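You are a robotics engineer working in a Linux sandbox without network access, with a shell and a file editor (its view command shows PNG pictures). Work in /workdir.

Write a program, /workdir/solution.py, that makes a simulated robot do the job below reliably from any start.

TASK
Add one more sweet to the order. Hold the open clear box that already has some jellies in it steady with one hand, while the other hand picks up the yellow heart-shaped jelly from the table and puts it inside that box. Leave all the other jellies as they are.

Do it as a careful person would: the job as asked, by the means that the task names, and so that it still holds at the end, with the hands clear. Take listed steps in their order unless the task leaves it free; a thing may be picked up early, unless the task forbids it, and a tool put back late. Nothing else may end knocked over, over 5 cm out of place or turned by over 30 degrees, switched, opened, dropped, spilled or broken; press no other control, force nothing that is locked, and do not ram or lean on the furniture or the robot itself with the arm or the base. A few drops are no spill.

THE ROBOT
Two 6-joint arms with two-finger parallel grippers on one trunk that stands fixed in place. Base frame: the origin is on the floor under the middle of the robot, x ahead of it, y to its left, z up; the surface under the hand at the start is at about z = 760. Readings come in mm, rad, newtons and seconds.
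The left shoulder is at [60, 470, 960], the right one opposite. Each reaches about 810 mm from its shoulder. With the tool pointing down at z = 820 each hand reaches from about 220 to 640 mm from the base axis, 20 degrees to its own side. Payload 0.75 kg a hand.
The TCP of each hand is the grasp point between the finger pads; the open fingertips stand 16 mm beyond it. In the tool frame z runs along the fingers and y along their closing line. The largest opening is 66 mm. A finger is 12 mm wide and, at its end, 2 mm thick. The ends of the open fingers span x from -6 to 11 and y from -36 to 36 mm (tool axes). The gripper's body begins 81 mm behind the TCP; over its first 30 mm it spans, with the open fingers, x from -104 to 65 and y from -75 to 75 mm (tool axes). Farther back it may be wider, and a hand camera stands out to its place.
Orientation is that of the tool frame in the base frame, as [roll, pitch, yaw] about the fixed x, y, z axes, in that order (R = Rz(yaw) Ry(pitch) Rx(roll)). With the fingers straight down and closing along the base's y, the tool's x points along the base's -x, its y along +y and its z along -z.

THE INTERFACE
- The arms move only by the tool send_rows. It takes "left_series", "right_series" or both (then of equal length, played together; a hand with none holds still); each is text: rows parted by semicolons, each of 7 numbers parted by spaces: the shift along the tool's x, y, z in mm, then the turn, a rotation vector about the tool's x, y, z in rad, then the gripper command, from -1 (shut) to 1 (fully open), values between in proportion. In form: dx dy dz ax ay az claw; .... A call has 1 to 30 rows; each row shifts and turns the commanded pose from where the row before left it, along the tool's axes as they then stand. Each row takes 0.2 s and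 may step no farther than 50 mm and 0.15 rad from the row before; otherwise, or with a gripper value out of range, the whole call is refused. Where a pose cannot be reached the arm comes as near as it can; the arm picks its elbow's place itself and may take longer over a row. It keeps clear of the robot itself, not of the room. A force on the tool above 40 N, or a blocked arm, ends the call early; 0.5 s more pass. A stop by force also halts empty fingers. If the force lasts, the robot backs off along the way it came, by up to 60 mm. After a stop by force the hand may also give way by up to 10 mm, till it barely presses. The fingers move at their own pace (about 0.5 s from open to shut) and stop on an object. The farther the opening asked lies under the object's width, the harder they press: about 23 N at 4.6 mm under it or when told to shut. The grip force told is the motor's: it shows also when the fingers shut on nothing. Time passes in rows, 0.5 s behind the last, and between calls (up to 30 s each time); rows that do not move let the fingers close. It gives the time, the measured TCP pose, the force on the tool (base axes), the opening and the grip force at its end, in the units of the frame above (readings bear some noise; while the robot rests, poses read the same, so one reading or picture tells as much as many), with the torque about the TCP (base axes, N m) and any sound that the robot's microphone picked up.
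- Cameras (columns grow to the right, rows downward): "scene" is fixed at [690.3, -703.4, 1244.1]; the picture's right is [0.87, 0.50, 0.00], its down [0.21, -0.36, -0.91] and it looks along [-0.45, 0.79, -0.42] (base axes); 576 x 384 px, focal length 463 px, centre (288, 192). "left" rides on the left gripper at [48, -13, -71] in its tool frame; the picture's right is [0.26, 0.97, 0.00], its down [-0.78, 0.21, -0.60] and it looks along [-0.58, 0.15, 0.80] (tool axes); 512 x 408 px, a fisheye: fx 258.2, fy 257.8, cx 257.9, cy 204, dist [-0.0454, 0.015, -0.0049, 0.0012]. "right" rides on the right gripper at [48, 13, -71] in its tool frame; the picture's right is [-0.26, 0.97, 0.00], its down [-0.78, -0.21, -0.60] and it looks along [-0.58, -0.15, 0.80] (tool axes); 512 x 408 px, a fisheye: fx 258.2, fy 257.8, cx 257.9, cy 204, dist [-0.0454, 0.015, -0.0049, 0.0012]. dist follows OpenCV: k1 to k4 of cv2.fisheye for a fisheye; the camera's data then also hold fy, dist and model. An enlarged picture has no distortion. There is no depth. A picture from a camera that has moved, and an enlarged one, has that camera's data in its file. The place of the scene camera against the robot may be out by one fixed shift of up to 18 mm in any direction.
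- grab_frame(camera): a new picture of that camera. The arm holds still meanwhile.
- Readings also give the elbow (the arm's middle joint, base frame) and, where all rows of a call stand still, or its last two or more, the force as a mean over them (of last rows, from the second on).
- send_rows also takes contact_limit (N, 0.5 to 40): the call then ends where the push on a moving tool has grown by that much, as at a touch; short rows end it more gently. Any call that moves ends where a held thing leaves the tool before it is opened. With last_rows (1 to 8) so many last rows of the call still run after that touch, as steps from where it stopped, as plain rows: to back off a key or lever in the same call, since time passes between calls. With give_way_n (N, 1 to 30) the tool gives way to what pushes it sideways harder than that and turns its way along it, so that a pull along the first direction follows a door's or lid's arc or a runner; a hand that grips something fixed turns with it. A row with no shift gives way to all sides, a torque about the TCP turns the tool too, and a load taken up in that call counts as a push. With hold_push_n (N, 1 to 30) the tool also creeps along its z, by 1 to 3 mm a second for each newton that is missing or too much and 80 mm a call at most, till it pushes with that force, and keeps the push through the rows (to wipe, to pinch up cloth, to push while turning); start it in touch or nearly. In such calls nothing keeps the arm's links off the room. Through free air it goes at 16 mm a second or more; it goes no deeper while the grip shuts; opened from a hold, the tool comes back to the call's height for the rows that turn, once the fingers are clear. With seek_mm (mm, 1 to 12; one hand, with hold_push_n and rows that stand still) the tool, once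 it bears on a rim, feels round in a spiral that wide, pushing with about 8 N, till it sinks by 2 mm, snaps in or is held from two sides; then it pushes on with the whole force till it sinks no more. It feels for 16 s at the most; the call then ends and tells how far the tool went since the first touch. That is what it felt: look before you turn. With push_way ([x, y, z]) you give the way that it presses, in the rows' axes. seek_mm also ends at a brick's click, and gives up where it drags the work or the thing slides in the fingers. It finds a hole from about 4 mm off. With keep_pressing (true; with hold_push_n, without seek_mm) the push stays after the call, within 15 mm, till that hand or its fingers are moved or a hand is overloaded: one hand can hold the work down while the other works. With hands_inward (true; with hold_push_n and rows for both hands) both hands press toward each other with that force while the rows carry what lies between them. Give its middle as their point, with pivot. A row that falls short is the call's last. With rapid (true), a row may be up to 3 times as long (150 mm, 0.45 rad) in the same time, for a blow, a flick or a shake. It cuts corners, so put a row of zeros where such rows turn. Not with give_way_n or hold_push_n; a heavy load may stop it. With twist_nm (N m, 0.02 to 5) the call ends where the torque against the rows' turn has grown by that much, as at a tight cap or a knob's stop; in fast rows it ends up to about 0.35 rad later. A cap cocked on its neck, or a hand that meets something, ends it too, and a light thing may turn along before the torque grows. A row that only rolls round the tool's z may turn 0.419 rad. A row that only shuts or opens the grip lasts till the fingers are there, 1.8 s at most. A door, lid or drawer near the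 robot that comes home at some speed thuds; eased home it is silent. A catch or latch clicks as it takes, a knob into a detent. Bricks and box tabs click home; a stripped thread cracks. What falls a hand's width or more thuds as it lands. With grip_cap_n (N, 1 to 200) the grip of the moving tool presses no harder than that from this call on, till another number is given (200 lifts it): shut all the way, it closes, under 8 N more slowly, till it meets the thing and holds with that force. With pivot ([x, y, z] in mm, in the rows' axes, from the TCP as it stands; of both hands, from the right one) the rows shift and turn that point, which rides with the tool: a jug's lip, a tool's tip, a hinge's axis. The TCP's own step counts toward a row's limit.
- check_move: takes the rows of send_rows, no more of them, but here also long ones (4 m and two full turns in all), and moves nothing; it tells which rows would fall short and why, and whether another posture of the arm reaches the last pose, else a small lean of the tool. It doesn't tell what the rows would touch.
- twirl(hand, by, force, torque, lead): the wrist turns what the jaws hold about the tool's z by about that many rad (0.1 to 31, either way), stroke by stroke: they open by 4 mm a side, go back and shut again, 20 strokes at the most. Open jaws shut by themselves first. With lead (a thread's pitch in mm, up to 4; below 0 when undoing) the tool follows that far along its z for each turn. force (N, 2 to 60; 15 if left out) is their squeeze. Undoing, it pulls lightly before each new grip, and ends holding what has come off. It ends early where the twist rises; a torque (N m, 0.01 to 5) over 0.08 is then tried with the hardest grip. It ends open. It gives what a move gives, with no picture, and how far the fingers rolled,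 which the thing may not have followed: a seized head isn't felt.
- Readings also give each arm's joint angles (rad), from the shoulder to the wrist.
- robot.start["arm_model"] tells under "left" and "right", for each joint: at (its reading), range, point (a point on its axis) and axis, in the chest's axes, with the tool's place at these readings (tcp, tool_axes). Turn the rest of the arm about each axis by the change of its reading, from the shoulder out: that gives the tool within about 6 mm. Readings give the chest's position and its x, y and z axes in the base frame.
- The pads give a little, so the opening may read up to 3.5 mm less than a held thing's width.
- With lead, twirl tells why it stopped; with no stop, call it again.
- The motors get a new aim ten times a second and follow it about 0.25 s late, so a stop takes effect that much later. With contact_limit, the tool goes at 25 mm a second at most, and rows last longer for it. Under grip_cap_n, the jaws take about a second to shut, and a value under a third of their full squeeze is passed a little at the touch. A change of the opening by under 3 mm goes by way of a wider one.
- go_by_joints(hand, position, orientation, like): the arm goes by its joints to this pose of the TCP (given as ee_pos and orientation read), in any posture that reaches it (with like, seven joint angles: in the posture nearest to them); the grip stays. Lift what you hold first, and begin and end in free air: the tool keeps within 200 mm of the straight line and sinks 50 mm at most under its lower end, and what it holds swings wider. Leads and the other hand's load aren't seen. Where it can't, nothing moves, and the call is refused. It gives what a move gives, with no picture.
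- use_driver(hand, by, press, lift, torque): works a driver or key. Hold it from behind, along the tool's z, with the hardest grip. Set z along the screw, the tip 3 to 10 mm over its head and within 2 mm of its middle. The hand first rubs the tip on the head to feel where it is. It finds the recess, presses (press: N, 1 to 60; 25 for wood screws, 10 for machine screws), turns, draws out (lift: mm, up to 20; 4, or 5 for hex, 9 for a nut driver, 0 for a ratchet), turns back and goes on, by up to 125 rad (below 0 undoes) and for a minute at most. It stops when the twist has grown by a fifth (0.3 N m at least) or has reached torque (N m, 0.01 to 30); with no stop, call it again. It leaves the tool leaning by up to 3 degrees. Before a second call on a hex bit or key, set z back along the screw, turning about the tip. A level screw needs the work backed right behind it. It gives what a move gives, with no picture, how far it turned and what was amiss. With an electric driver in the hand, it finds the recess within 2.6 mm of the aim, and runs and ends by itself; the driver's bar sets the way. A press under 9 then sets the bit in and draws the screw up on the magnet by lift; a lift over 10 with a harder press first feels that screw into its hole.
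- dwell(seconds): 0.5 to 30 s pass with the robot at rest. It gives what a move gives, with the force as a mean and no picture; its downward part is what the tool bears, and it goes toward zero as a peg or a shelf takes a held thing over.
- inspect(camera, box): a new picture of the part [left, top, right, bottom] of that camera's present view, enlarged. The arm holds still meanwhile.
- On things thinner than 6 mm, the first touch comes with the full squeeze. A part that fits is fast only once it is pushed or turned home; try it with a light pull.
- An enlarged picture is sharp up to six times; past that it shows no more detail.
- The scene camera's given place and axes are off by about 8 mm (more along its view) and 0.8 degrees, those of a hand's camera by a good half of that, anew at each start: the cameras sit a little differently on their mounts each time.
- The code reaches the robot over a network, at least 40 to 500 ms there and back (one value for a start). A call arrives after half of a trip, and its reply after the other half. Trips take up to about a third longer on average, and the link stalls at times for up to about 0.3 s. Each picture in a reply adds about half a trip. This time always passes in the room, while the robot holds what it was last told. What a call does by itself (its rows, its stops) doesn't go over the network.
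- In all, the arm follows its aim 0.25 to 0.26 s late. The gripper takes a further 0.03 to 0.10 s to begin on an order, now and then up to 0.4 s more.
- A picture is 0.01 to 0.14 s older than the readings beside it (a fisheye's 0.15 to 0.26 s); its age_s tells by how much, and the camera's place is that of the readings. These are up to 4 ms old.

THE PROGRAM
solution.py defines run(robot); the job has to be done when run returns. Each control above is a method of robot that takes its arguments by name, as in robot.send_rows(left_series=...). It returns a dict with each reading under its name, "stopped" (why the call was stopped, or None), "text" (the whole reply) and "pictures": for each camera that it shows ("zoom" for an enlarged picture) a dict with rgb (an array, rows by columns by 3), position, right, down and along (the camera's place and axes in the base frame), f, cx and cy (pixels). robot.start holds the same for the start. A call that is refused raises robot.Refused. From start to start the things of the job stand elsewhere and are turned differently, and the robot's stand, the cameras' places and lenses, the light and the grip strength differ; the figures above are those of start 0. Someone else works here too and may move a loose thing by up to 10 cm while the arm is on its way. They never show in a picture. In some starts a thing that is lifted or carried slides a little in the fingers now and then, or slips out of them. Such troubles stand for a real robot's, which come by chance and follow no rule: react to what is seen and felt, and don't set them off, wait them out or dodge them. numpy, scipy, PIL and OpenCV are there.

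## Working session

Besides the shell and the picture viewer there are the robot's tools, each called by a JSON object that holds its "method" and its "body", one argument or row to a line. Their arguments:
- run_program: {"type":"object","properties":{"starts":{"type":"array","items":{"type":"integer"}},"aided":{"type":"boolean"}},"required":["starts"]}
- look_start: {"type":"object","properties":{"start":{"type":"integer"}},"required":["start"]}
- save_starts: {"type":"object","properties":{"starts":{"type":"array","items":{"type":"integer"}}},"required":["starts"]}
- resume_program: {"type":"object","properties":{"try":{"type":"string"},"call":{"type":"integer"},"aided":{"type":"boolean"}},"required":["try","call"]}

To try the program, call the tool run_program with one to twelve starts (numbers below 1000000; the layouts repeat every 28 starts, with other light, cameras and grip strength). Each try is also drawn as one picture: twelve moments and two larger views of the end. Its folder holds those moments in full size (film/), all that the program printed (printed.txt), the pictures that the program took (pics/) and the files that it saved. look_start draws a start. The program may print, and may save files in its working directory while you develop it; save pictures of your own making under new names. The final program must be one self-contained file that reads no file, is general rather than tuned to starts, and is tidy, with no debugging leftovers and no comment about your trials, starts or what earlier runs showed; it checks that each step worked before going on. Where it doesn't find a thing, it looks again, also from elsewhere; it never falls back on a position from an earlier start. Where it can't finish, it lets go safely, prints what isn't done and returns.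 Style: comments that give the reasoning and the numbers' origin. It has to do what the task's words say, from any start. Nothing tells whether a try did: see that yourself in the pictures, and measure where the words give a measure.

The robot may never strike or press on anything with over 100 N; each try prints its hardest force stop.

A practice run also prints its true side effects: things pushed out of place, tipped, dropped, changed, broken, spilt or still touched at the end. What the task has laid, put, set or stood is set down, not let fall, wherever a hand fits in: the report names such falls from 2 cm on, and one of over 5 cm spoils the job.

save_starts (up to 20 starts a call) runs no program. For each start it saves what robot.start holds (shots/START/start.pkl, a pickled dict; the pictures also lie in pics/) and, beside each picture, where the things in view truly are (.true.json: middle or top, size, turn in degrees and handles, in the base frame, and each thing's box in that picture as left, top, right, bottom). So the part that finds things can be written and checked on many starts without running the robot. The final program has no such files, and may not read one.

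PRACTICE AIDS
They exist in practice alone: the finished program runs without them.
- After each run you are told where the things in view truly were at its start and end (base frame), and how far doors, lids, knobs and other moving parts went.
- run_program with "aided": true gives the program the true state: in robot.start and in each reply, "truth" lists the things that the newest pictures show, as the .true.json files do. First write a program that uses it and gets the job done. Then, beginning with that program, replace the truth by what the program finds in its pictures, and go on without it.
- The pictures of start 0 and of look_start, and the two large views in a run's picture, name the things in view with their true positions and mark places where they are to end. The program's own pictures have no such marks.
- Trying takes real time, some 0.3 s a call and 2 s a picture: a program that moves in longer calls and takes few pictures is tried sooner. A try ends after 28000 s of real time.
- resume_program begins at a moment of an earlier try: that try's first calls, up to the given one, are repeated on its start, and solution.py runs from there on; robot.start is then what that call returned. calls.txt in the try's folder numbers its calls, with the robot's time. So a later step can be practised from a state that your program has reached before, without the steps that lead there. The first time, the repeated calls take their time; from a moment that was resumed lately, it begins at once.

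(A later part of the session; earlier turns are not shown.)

{"method": "run_program", "body": {
  "starts": [11214,11218,11219,11220,11224,11225,11226,11227]
}}

```text
start 11214: the program ran to its end; ended at 139 s after 60 calls; force stops 0; side effects: none; picture: runs/051_start11214/film.png
truly, at the start (base frame, mm): order box middle [430.0, -47.0, 808.0], turned 55.0 degrees; heart jelly middle [327.0, 170.0, 769.0]; flower jelly middle [367.0, -66.0, 793.0]; swirl jelly middle [367.0, -66.0, 774.0]; daisy jelly middle [435.0, 4.0, 792.0]; shell jelly middle [451.0, -66.0, 794.0]; flower jelly middle [527.0, 129.0, 794.0]; star jelly middle [413.0, -96.0, 773.0]; flower jelly middle [406.0, -36.0, 772.0]; heart jelly middle [435.0, 4.0, 772.0]; order box lid middle [619.0, 124.0, 870.0], turned 118.0 degrees; ring jelly middle [527.0, 128.0, 774.0]; rose jelly middle [453.0, -67.0, 773.0]; shell jelly middle [545.0, 75.0, 794.0]; ring jelly middle [457.0, -130.0, 774.0]; box lid middle [621.0, 119.0, 858.0], turned 116.0 degrees
truly, at the end (base frame, mm): order box middle [430.0, -47.0, 808.0], turned 55.0 degrees; heart jelly middle [383.0, 19.0, 772.0]; dessert fork middle [425.0, -255.0, 764.0], turned 76.0 degrees; flower jelly middle [367.0, -65.0, 793.0]; ring jelly middle [457.0, -130.0, 774.0]; star jelly middle [414.0, -96.0, 773.0]; shell jelly middle [452.0, -65.0, 794.0]; swirl jelly middle [368.0, -66.0, 774.0]; crumpled tissue middle [508.0, -322.0, 772.0]; flower jelly middle [527.0, 129.0, 794.0]; rose jelly middle [454.0, -66.0, 773.0]; barcode sticker middle [541.0, -94.0, 806.0], turned 62.0 degrees; daisy jelly middle [498.0, -98.0, 772.0]; flower jelly middle [407.0, -35.0, 772.0]; ring jelly middle [527.0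, 128.0, 774.0]; order box lid middle [619.0, 124.0, 870.0], turned 118.0 degrees

start 11218: the program ran to its end; ended at 142 s after 62 calls; force stops 0; side effects: none; picture: runs/051_start11218/film.png
truly, at the start (base frame, mm): order box middle [430.0, -47.0, 808.0], turned 55.0 degrees; heart jelly middle [425.0, 149.0, 769.0]; flower jelly middle [367.0, -66.0, 793.0]; swirl jelly middle [367.0, -66.0, 774.0]; daisy jelly middle [435.0, 4.0, 792.0]; star jelly middle [413.0, -96.0, 773.0]; shell jelly middle [451.0, -66.0, 794.0]; flower jelly middle [406.0, -36.0, 772.0]; heart jelly middle [435.0, 4.0, 772.0]; ring jelly middle [457.0, -130.0, 774.0]; rose jelly middle [453.0, -67.0, 773.0]; flower jelly middle [527.0, 129.0, 794.0]; dessert fork middle [425.0, -255.0, 764.0], turned 76.0 degrees; daisy jelly middle [497.0, -98.0, 772.0]; barcode sticker middle [540.0, -95.0, 806.0], turned 62.0 degrees; dahlia jelly middle [483.0, -24.0, 773.0]
truly, at the end (base frame, mm): order box middle [430.0, -47.0, 808.0], turned 55.0 degrees; heart jelly middle [377.0, 18.0, 772.0]; dessert fork middle [425.0, -255.0, 764.0], turned 76.0 degrees; flower jelly middle [367.0, -66.0, 793.0]; star jelly middle [413.0, -97.0, 773.0]; ring jelly middle [457.0, -130.0, 774.0]; swirl jelly middle [368.0, -66.0, 774.0]; shell jelly middle [452.0, -66.0, 794.0]; flower jelly middle [527.0, 129.0, 794.0]; rose jelly middle [454.0, -67.0, 773.0]; crumpled tissue middle [508.0, -322.0, 772.0]; flower jelly middle [407.0, -36.0, 772.0]; daisy jelly middle [498.0, -98.0, 772.0]; barcode sticker middle [541.0, -95.0, 806.0], turned 62.0 degrees; ring jelly middle [527.0, 128.0, 774.0]; daisy jelly middle [435.0, 5.0, 792.0]

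start 11219: the program ran to its end; ended at 159 s after 59 calls; force stops 0; side effects: none; picture: runs/051_start11219/film.png
truly, at the start (base frame, mm): order box middle [430.0, -47.0, 808.0], turned 55.0 degrees; heart jelly middle [315.0, 195.0, 769.0]; flower jelly middle [367.0, -66.0, 793.0]; swirl jelly middle [367.0, -66.0, 774.0]; star jelly middle [413.0, -96.0, 773.0]; shell jelly middle [451.0, -66.0, 794.0]; ring jelly middle [457.0, -130.0, 774.0]; flower jelly middle [406.0, -36.0, 772.0]; rose jelly middle [453.0, -67.0, 773.0]; daisy jelly middle [435.0, 4.0, 792.0]; dessert fork middle [425.0, -255.0, 764.0], turned 76.0 degrees; barcode sticker middle [540.0, -95.0, 806.0], turned 62.0 degrees; daisy jelly middle [497.0, -98.0, 772.0]; heart jelly middle [435.0, 4.0, 772.0]; dahlia jelly middle [483.0, -24.0, 773.0]; flower jelly middle [527.0, 129.0, 794.0]
truly, at the end (base frame, mm): order box middle [429.0, -49.0, 808.0], turned 55.0 degrees; heart jelly middle [392.0, 23.0, 772.0]; dessert fork middle [425.0, -255.0, 764.0], turned 76.0 degrees; flower jelly middle [366.0, -68.0, 793.0]; star jelly middle [413.0, -98.0, 773.0]; ring jelly middle [456.0, -132.0, 774.0]; swirl jelly middle [366.0, -69.0, 774.0]; shell jelly middle [450.0, -68.0, 794.0]; crumpled tissue middle [508.0, -322.0, 772.0]; flower jelly middle [527.0, 129.0, 794.0]; rose jelly middle [453.0, -69.0, 773.0]; barcode sticker middle [540.0, -96.0, 806.0], turned 62.0 degrees; daisy jelly middle [497.0, -100.0, 772.0]; flower jelly middle [406.0, -38.0, 772.0]; ring jelly middle [527.0, 128.0, 774.0]; daisy jelly middle [434.0, 3.0, 792.0]

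start 11220: the program ran to its end; ended at 143 s after 61 calls; force stops 0; side effects: none; picture: runs/051_start11220/film.png
truly, at the start (base frame, mm): order box middle [430.0, -47.0, 808.0], turned 55.0 degrees; heart jelly middle [353.0, 167.0, 769.0]; flower jelly middle [367.0, -66.0, 793.0]; daisy jelly middle [435.0, 4.0, 792.0]; swirl jelly middle [367.0, -66.0, 774.0]; flower jelly middle [527.0, 129.0, 794.0]; heart jelly middle [435.0, 4.0, 772.0]; flower jelly middle [406.0, -36.0, 772.0]; shell jelly middle [451.0, -66.0, 794.0]; star jelly middle [413.0, -96.0, 773.0]; ring jelly middle [527.0, 128.0, 774.0]; shell jelly middle [545.0, 75.0, 794.0]; order box lid middle [619.0, 124.0, 870.0], turned 118.0 degrees; box lid middle [621.0, 119.0, 858.0], turned 116.0 degrees; dahlia jelly middle [576.0, 149.0, 795.0]; dahlia jelly middle [483.0, -24.0, 773.0]
truly, at the end (base frame, mm): order box middle [431.0, -48.0, 808.0], turned 55.0 degrees; heart jelly middle [382.0, 17.0, 772.0]; dessert fork middle [425.0, -255.0, 764.0], turned 76.0 degrees; flower jelly middle [368.0, -66.0, 793.0]; ring jelly middle [458.0, -131.0, 774.0]; star jelly middle [414.0, -97.0, 773.0]; shell jelly middle [452.0, -66.0, 794.0]; swirl jelly middle [368.0, -67.0, 774.0]; crumpled tissue middle [508.0, -322.0, 772.0]; flower jelly middle [527.0, 129.0, 794.0]; rose jelly middle [454.0, -67.0, 773.0]; barcode sticker middle [541.0, -95.0, 806.0], turned 62.0 degrees; daisy jelly middle [498.0, -98.0, 772.0]; flower jelly middle [407.0, -36.0, 772.0]; ring jelly middle [527.0, 128.0, 774.0]; order box lid middle [619.0, 124.0, 870.0], turned 118.0 degrees

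start 11224: the program ran to its end; ended at 174 s after 62 calls; force stops 0; side effects: none; picture: runs/051_start11224/film.png
truly, at the start (base frame, mm): order box middle [430.0, -47.0, 808.0], turned 55.0 degrees; heart jelly middle [331.0, 166.0, 769.0]; flower jelly middle [367.0, -66.0, 793.0]; swirl jelly middle [367.0, -66.0, 774.0]; shell jelly middle [451.0, -66.0, 794.0]; star jelly middle [413.0, -96.0, 773.0]; flower jelly middle [406.0, -36.0, 772.0]; ring jelly middle [457.0, -130.0, 774.0]; daisy jelly middle [435.0, 4.0, 792.0]; rose jelly middle [453.0, -67.0, 773.0]; heart jelly middle [435.0, 4.0, 772.0]; barcode sticker middle [540.0, -95.0, 806.0], turned 62.0 degrees; daisy jelly middle [497.0, -98.0, 772.0]; dessert fork middle [425.0, -255.0, 764.0], turned 76.0 degrees; dahlia jelly middle [483.0, -24.0, 773.0]; flower jelly middle [528.0, -55.0, 772.0]
truly, at the end (base frame, mm): order box middle [429.0, -47.0, 808.0], turned 55.0 degrees; heart jelly middle [381.0, 21.0, 772.0]; dessert fork middle [425.0, -255.0, 764.0], turned 76.0 degrees; flower jelly middle [366.0, -66.0, 793.0]; star jelly middle [412.0, -97.0, 773.0]; ring jelly middle [456.0, -131.0, 774.0]; swirl jelly middle [367.0, -66.0, 774.0]; shell jelly middle [451.0, -66.0, 794.0]; crumpled tissue middle [508.0, -322.0, 772.0]; rose jelly middle [453.0, -67.0, 773.0]; flower jelly middle [527.0, 129.0, 794.0]; barcode sticker middle [540.0, -95.0, 806.0], turned 62.0 degrees; daisy jelly middle [497.0, -99.0, 772.0]; flower jelly middle [406.0, -36.0, 772.0]; ring jelly middle [527.0, 128.0, 774.0]; order box lid middle [619.0, 124.0, 870.0], turned 118.0 degrees

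start 11225: the program ran to its end; ended at 158 s after 60 calls; force stops 0; side effects: none; picture: runs/051_start11225/film.png
truly, at the start (base frame, mm): order box middle [480.0, -97.0, 808.0], turned 55.0 degrees; heart jelly middle [402.0, 187.0, 769.0]; flower jelly middle [417.0, -116.0, 793.0]; flower jelly middle [577.0, 79.0, 794.0]; swirl jelly middle [417.0, -116.0, 774.0]; ring jelly middle [577.0, 78.0, 774.0]; order box lid middle [669.0, 74.0, 870.0], turned 118.0 degrees; daisy jelly middle [485.0, -46.0, 792.0]; dahlia jelly middle [626.0, 99.0, 795.0]; flower jelly middle [456.0, -86.0, 772.0]; box lid middle [671.0, 69.0, 858.0], turned 116.0 degrees; shell jelly middle [595.0, 25.0, 794.0]; star jelly middle [463.0, -146.0, 773.0]; heart jelly middle [485.0, -46.0, 772.0]; shell jelly middle [501.0, -116.0, 794.0]; star jelly middle [627.0, 103.0, 773.0]
truly, at the end (base frame, mm): order box middle [479.0, -99.0, 808.0], turned 55.0 degrees; heart jelly middle [439.0, -44.0, 772.0]; flower jelly middle [416.0, -118.0, 793.0]; swirl jelly middle [416.0, -118.0, 774.0]; star jelly middle [462.0, -149.0, 773.0]; dessert fork middle [475.0, -305.0, 764.0], turned 76.0 degrees; shell jelly middle [500.0, -118.0, 794.0]; ring jelly middle [506.0, -183.0, 774.0]; flower jelly middle [455.0, -88.0, 772.0]; rose jelly middle [502.0, -119.0, 773.0]; daisy jelly middle [484.0, -47.0, 792.0]; daisy jelly middle [546.0, -151.0, 772.0]; barcode sticker middle [590.0, -145.0, 806.0], turned 62.0 degrees; heart jelly middle [484.0, -48.0, 772.0]; dahlia jelly middle [532.0, -76.0, 773.0]; crumpled tissue middle [558.0, -372.0, 772.0]

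start 11226: the program ran to its end; ended at 159 s after 60 calls; force stops 0; side effects: none; picture: runs/051_start11226/film.png
truly, at the start (base frame, mm): order box middle [480.0, -47.0, 808.0], turned 55.0 degrees; heart jelly middle [386.0, 186.0, 769.0]; flower jelly middle [417.0, -66.0, 793.0]; swirl jelly middle [417.0, -66.0, 774.0]; star jelly middle [463.0, -96.0, 773.0]; shell jelly middle [501.0, -66.0, 794.0]; flower jelly middle [456.0, -36.0, 772.0]; ring jelly middle [507.0, -130.0, 774.0]; daisy jelly middle [485.0, 4.0, 792.0]; rose jelly middle [503.0, -67.0, 773.0]; dessert fork middle [475.0, -255.0, 764.0], turned 76.0 degrees; heart jelly middle [485.0, 4.0, 772.0]; daisy jelly middle [547.0, -98.0, 772.0]; flower jelly middle [577.0, 129.0, 794.0]; dahlia jelly middle [533.0, -24.0, 773.0]; barcode sticker middle [590.0, -95.0, 806.0], turned 62.0 degrees
truly, at the end (base frame, mm): order box middle [480.0, -49.0, 808.0], turned 55.0 degrees; heart jelly middle [434.0, 15.0, 772.0]; flower jelly middle [417.0, -68.0, 793.0]; dessert fork middle [475.0, -255.0, 764.0], turned 76.0 degrees; star jelly middle [463.0, -99.0, 773.0]; swirl jelly middle [417.0, -68.0, 774.0]; ring jelly middle [506.0, -133.0, 774.0]; shell jelly middle [501.0, -67.0, 794.0]; flower jelly middle [456.0, -38.0, 772.0]; rose jelly middle [503.0, -68.0, 773.0]; flower jelly middle [577.0, 129.0, 794.0]; crumpled tissue middle [558.0, -322.0, 772.0]; daisy jelly middle [484.0, 3.0, 792.0]; daisy jelly middle [547.0, -101.0, 772.0]; barcode sticker middle [590.0, -95.0, 806.0], turned 62.0 degrees; ring jelly middle [577.0, 128.0, 774.0]

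start 11227: the program ran to its end; ended at 161 s after 61 calls; force stops 0; side effects: none; picture: runs/051_start11227/film.png
truly, at the start (base frame, mm): order box middle [480.0, -97.0, 808.0], turned 55.0 degrees; heart jelly middle [388.0, 146.0, 769.0]; daisy jelly middle [485.0, -46.0, 792.0]; flower jelly middle [417.0, -116.0, 793.0]; heart jelly middle [485.0, -46.0, 772.0]; flower jelly middle [577.0, 79.0, 794.0]; swirl jelly middle [417.0, -116.0, 774.0]; flower jelly middle [456.0, -86.0, 772.0]; ring jelly middle [577.0, 78.0, 774.0]; shell jelly middle [595.0, 25.0, 794.0]; shell jelly middle [501.0, -116.0, 794.0]; star jelly middle [463.0, -146.0, 773.0]; order box lid middle [669.0, 74.0, 870.0], turned 118.0 degrees; dahlia jelly middle [533.0, -74.0, 773.0]; dahlia jelly middle [626.0, 99.0, 795.0]; ring jelly middle [595.0, 25.0, 774.0]
truly, at the end (base frame, mm): order box middle [481.0, -96.0, 808.0], turned 55.0 degrees; heart jelly middle [439.0, -42.0, 772.0]; flower jelly middle [418.0, -114.0, 793.0]; swirl jelly middle [418.0, -115.0, 774.0]; star jelly middle [464.0, -145.0, 773.0]; dessert fork middle [475.0, -305.0, 764.0], turned 76.0 degrees; shell jelly middle [502.0, -115.0, 794.0]; ring jelly middle [508.0, -179.0, 774.0]; flower jelly middle [458.0, -85.0, 772.0]; rose jelly middle [504.0, -116.0, 773.0]; daisy jelly middle [486.0, -44.0, 792.0]; daisy jelly middle [549.0, -147.0, 772.0]; barcode sticker middle [591.0, -144.0, 806.0], turned 62.0 degrees; heart jelly middle [486.0, -45.0, 772.0]; dahlia jelly middle [535.0, -73.0, 773.0]; crumpled tissue middle [558.0, -372.0, 772.0]
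```

```bash
cd /workdir && for d in runs/049_* runs/050_* runs/051_*; do s=$(cat $d/printed.txt | tr '\n' '|'); [ -n "$s" ] && echo "$d: $s"; done; md5sum solution.py runs/05[01]_*/solution.py runs/049_*/solution.py | cut -c1-32 | sort | uniq -c; grep -n -i -E "dbg|DEV\b|open\(|imwrite|pickle|truth|np\.load|start [0-9]|trial|earlier run" solution.py; awk 'length>100' solution.py | wc -l; sed -n 1,40p solution.py
```

```text
     29 046591e6cae6e58a7056d00675eb86ef
0
"""Put the yellow heart jelly into the open order box while the other hand holds the box.

The right hand pinches a long wall of the box; the left hand takes the heart from the table
and sets it down on a free patch of the box's floor. The pose readings are off by degrees, so
each hand steers by its own camera: outlines of known size are fitted to the pictures, which
gives the place of a thing against that hand's fingertips. Units are mm, rad and N.
"""
import cv2
import numpy as np
from scipy import ndimage
from scipy.interpolate import CubicSpline
from scipy.optimize import least_squares
from scipy.spatial.transform import Rotation

TABLE = 760.0  # height of the table top, from the robot's description
UP = np.array([0.0, 0.0, 1.0])

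# Shapes of the things, measured in calibrated pictures. A thing's place is (x, y, z, yaw) of
# the middle of its foot; the box's own x runs across it and its y along it.
RIM_OUTER = (92.0, 123.0, 32.5)  # half width, half length, corner radius
RIM_INNER = (87.0, 118.0, 35.0)
BOX_FOOT = (79.0, 110.0, 22.0)
RIM_TOP, RIM_SKIRT, FLOOR_TOP = 95.0, 86.0, 3.0  # heights over the table
STACK_TOP = 48.0  # two jellies on each other, the highest that the box holds
LID_TOP = 112.0  # the lidded boxes, the tallest things on the table
HEART_RADIUS = CubicSpline(  # against the angle from the heart's point
    np.radians([0, 7, 15, 30, 50, 70, 90, 110, 130, 150, 165, 180]),
    [22.6, 21.3, 18.8, 16.8, 16.6, 18.1, 20.8, 22.5, 22.1, 19.9, 17.3, 15.2], bc_type="clamped")
FINGER = np.array([  # sections in tool axes: z, least and most x, least and most y from the pad
    [-72, -18, 20, 8, 31], [-54, -29, 28, 6, 31], [-42, -25, 27, 5, 31], [-30, -20, 17, 4, 28],
    [16, -3, 8, 0, 2]])


class Unfinished(Exception):
    """A step failed for good; the text says why."""


# ---------------------------------------------------------------- geometry

def turn(rotvec):
```

View /workdir/runs/049_start8421/film.png

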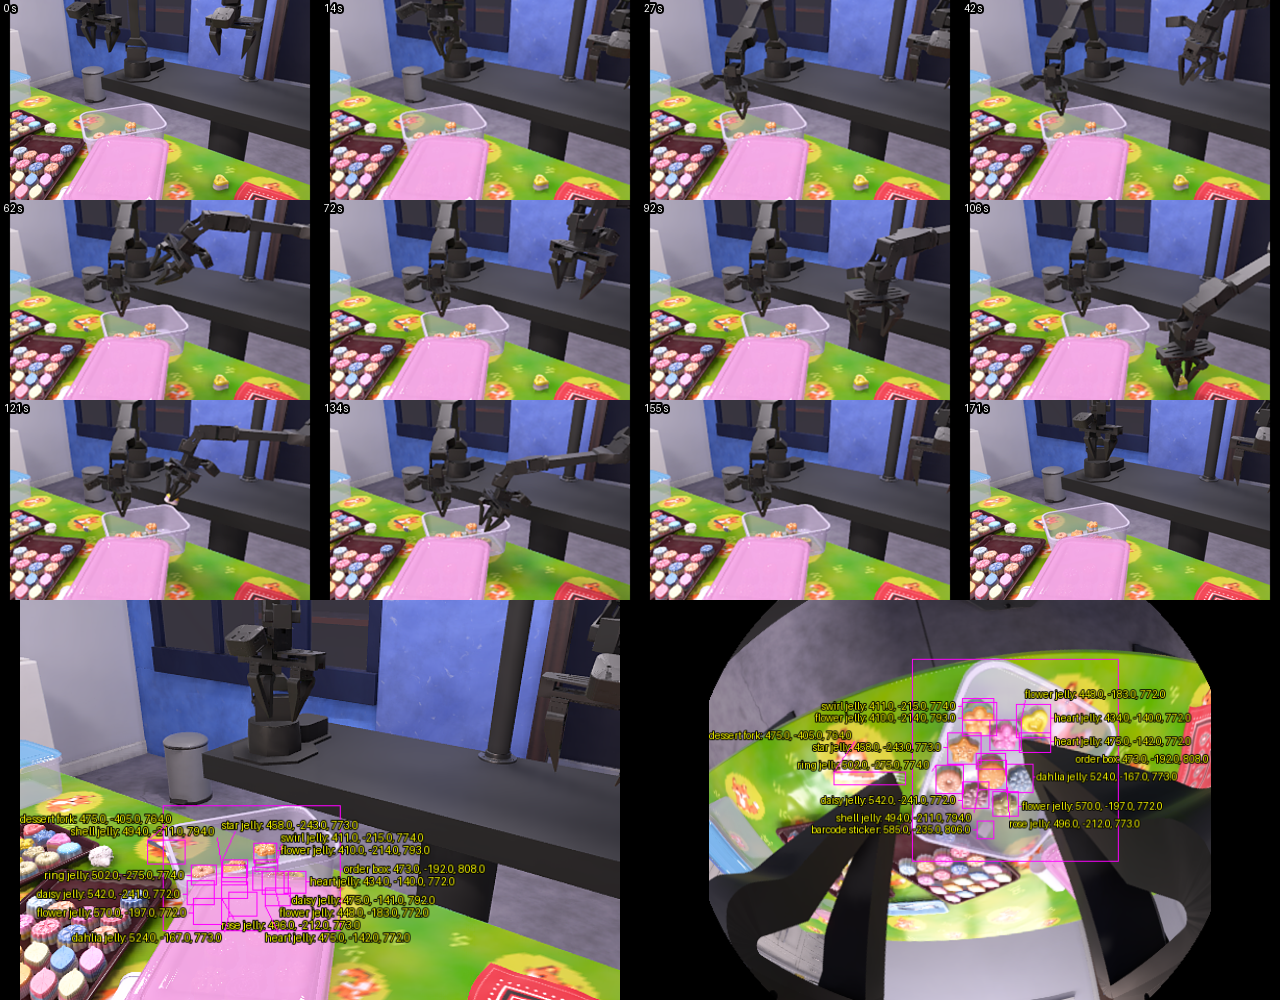

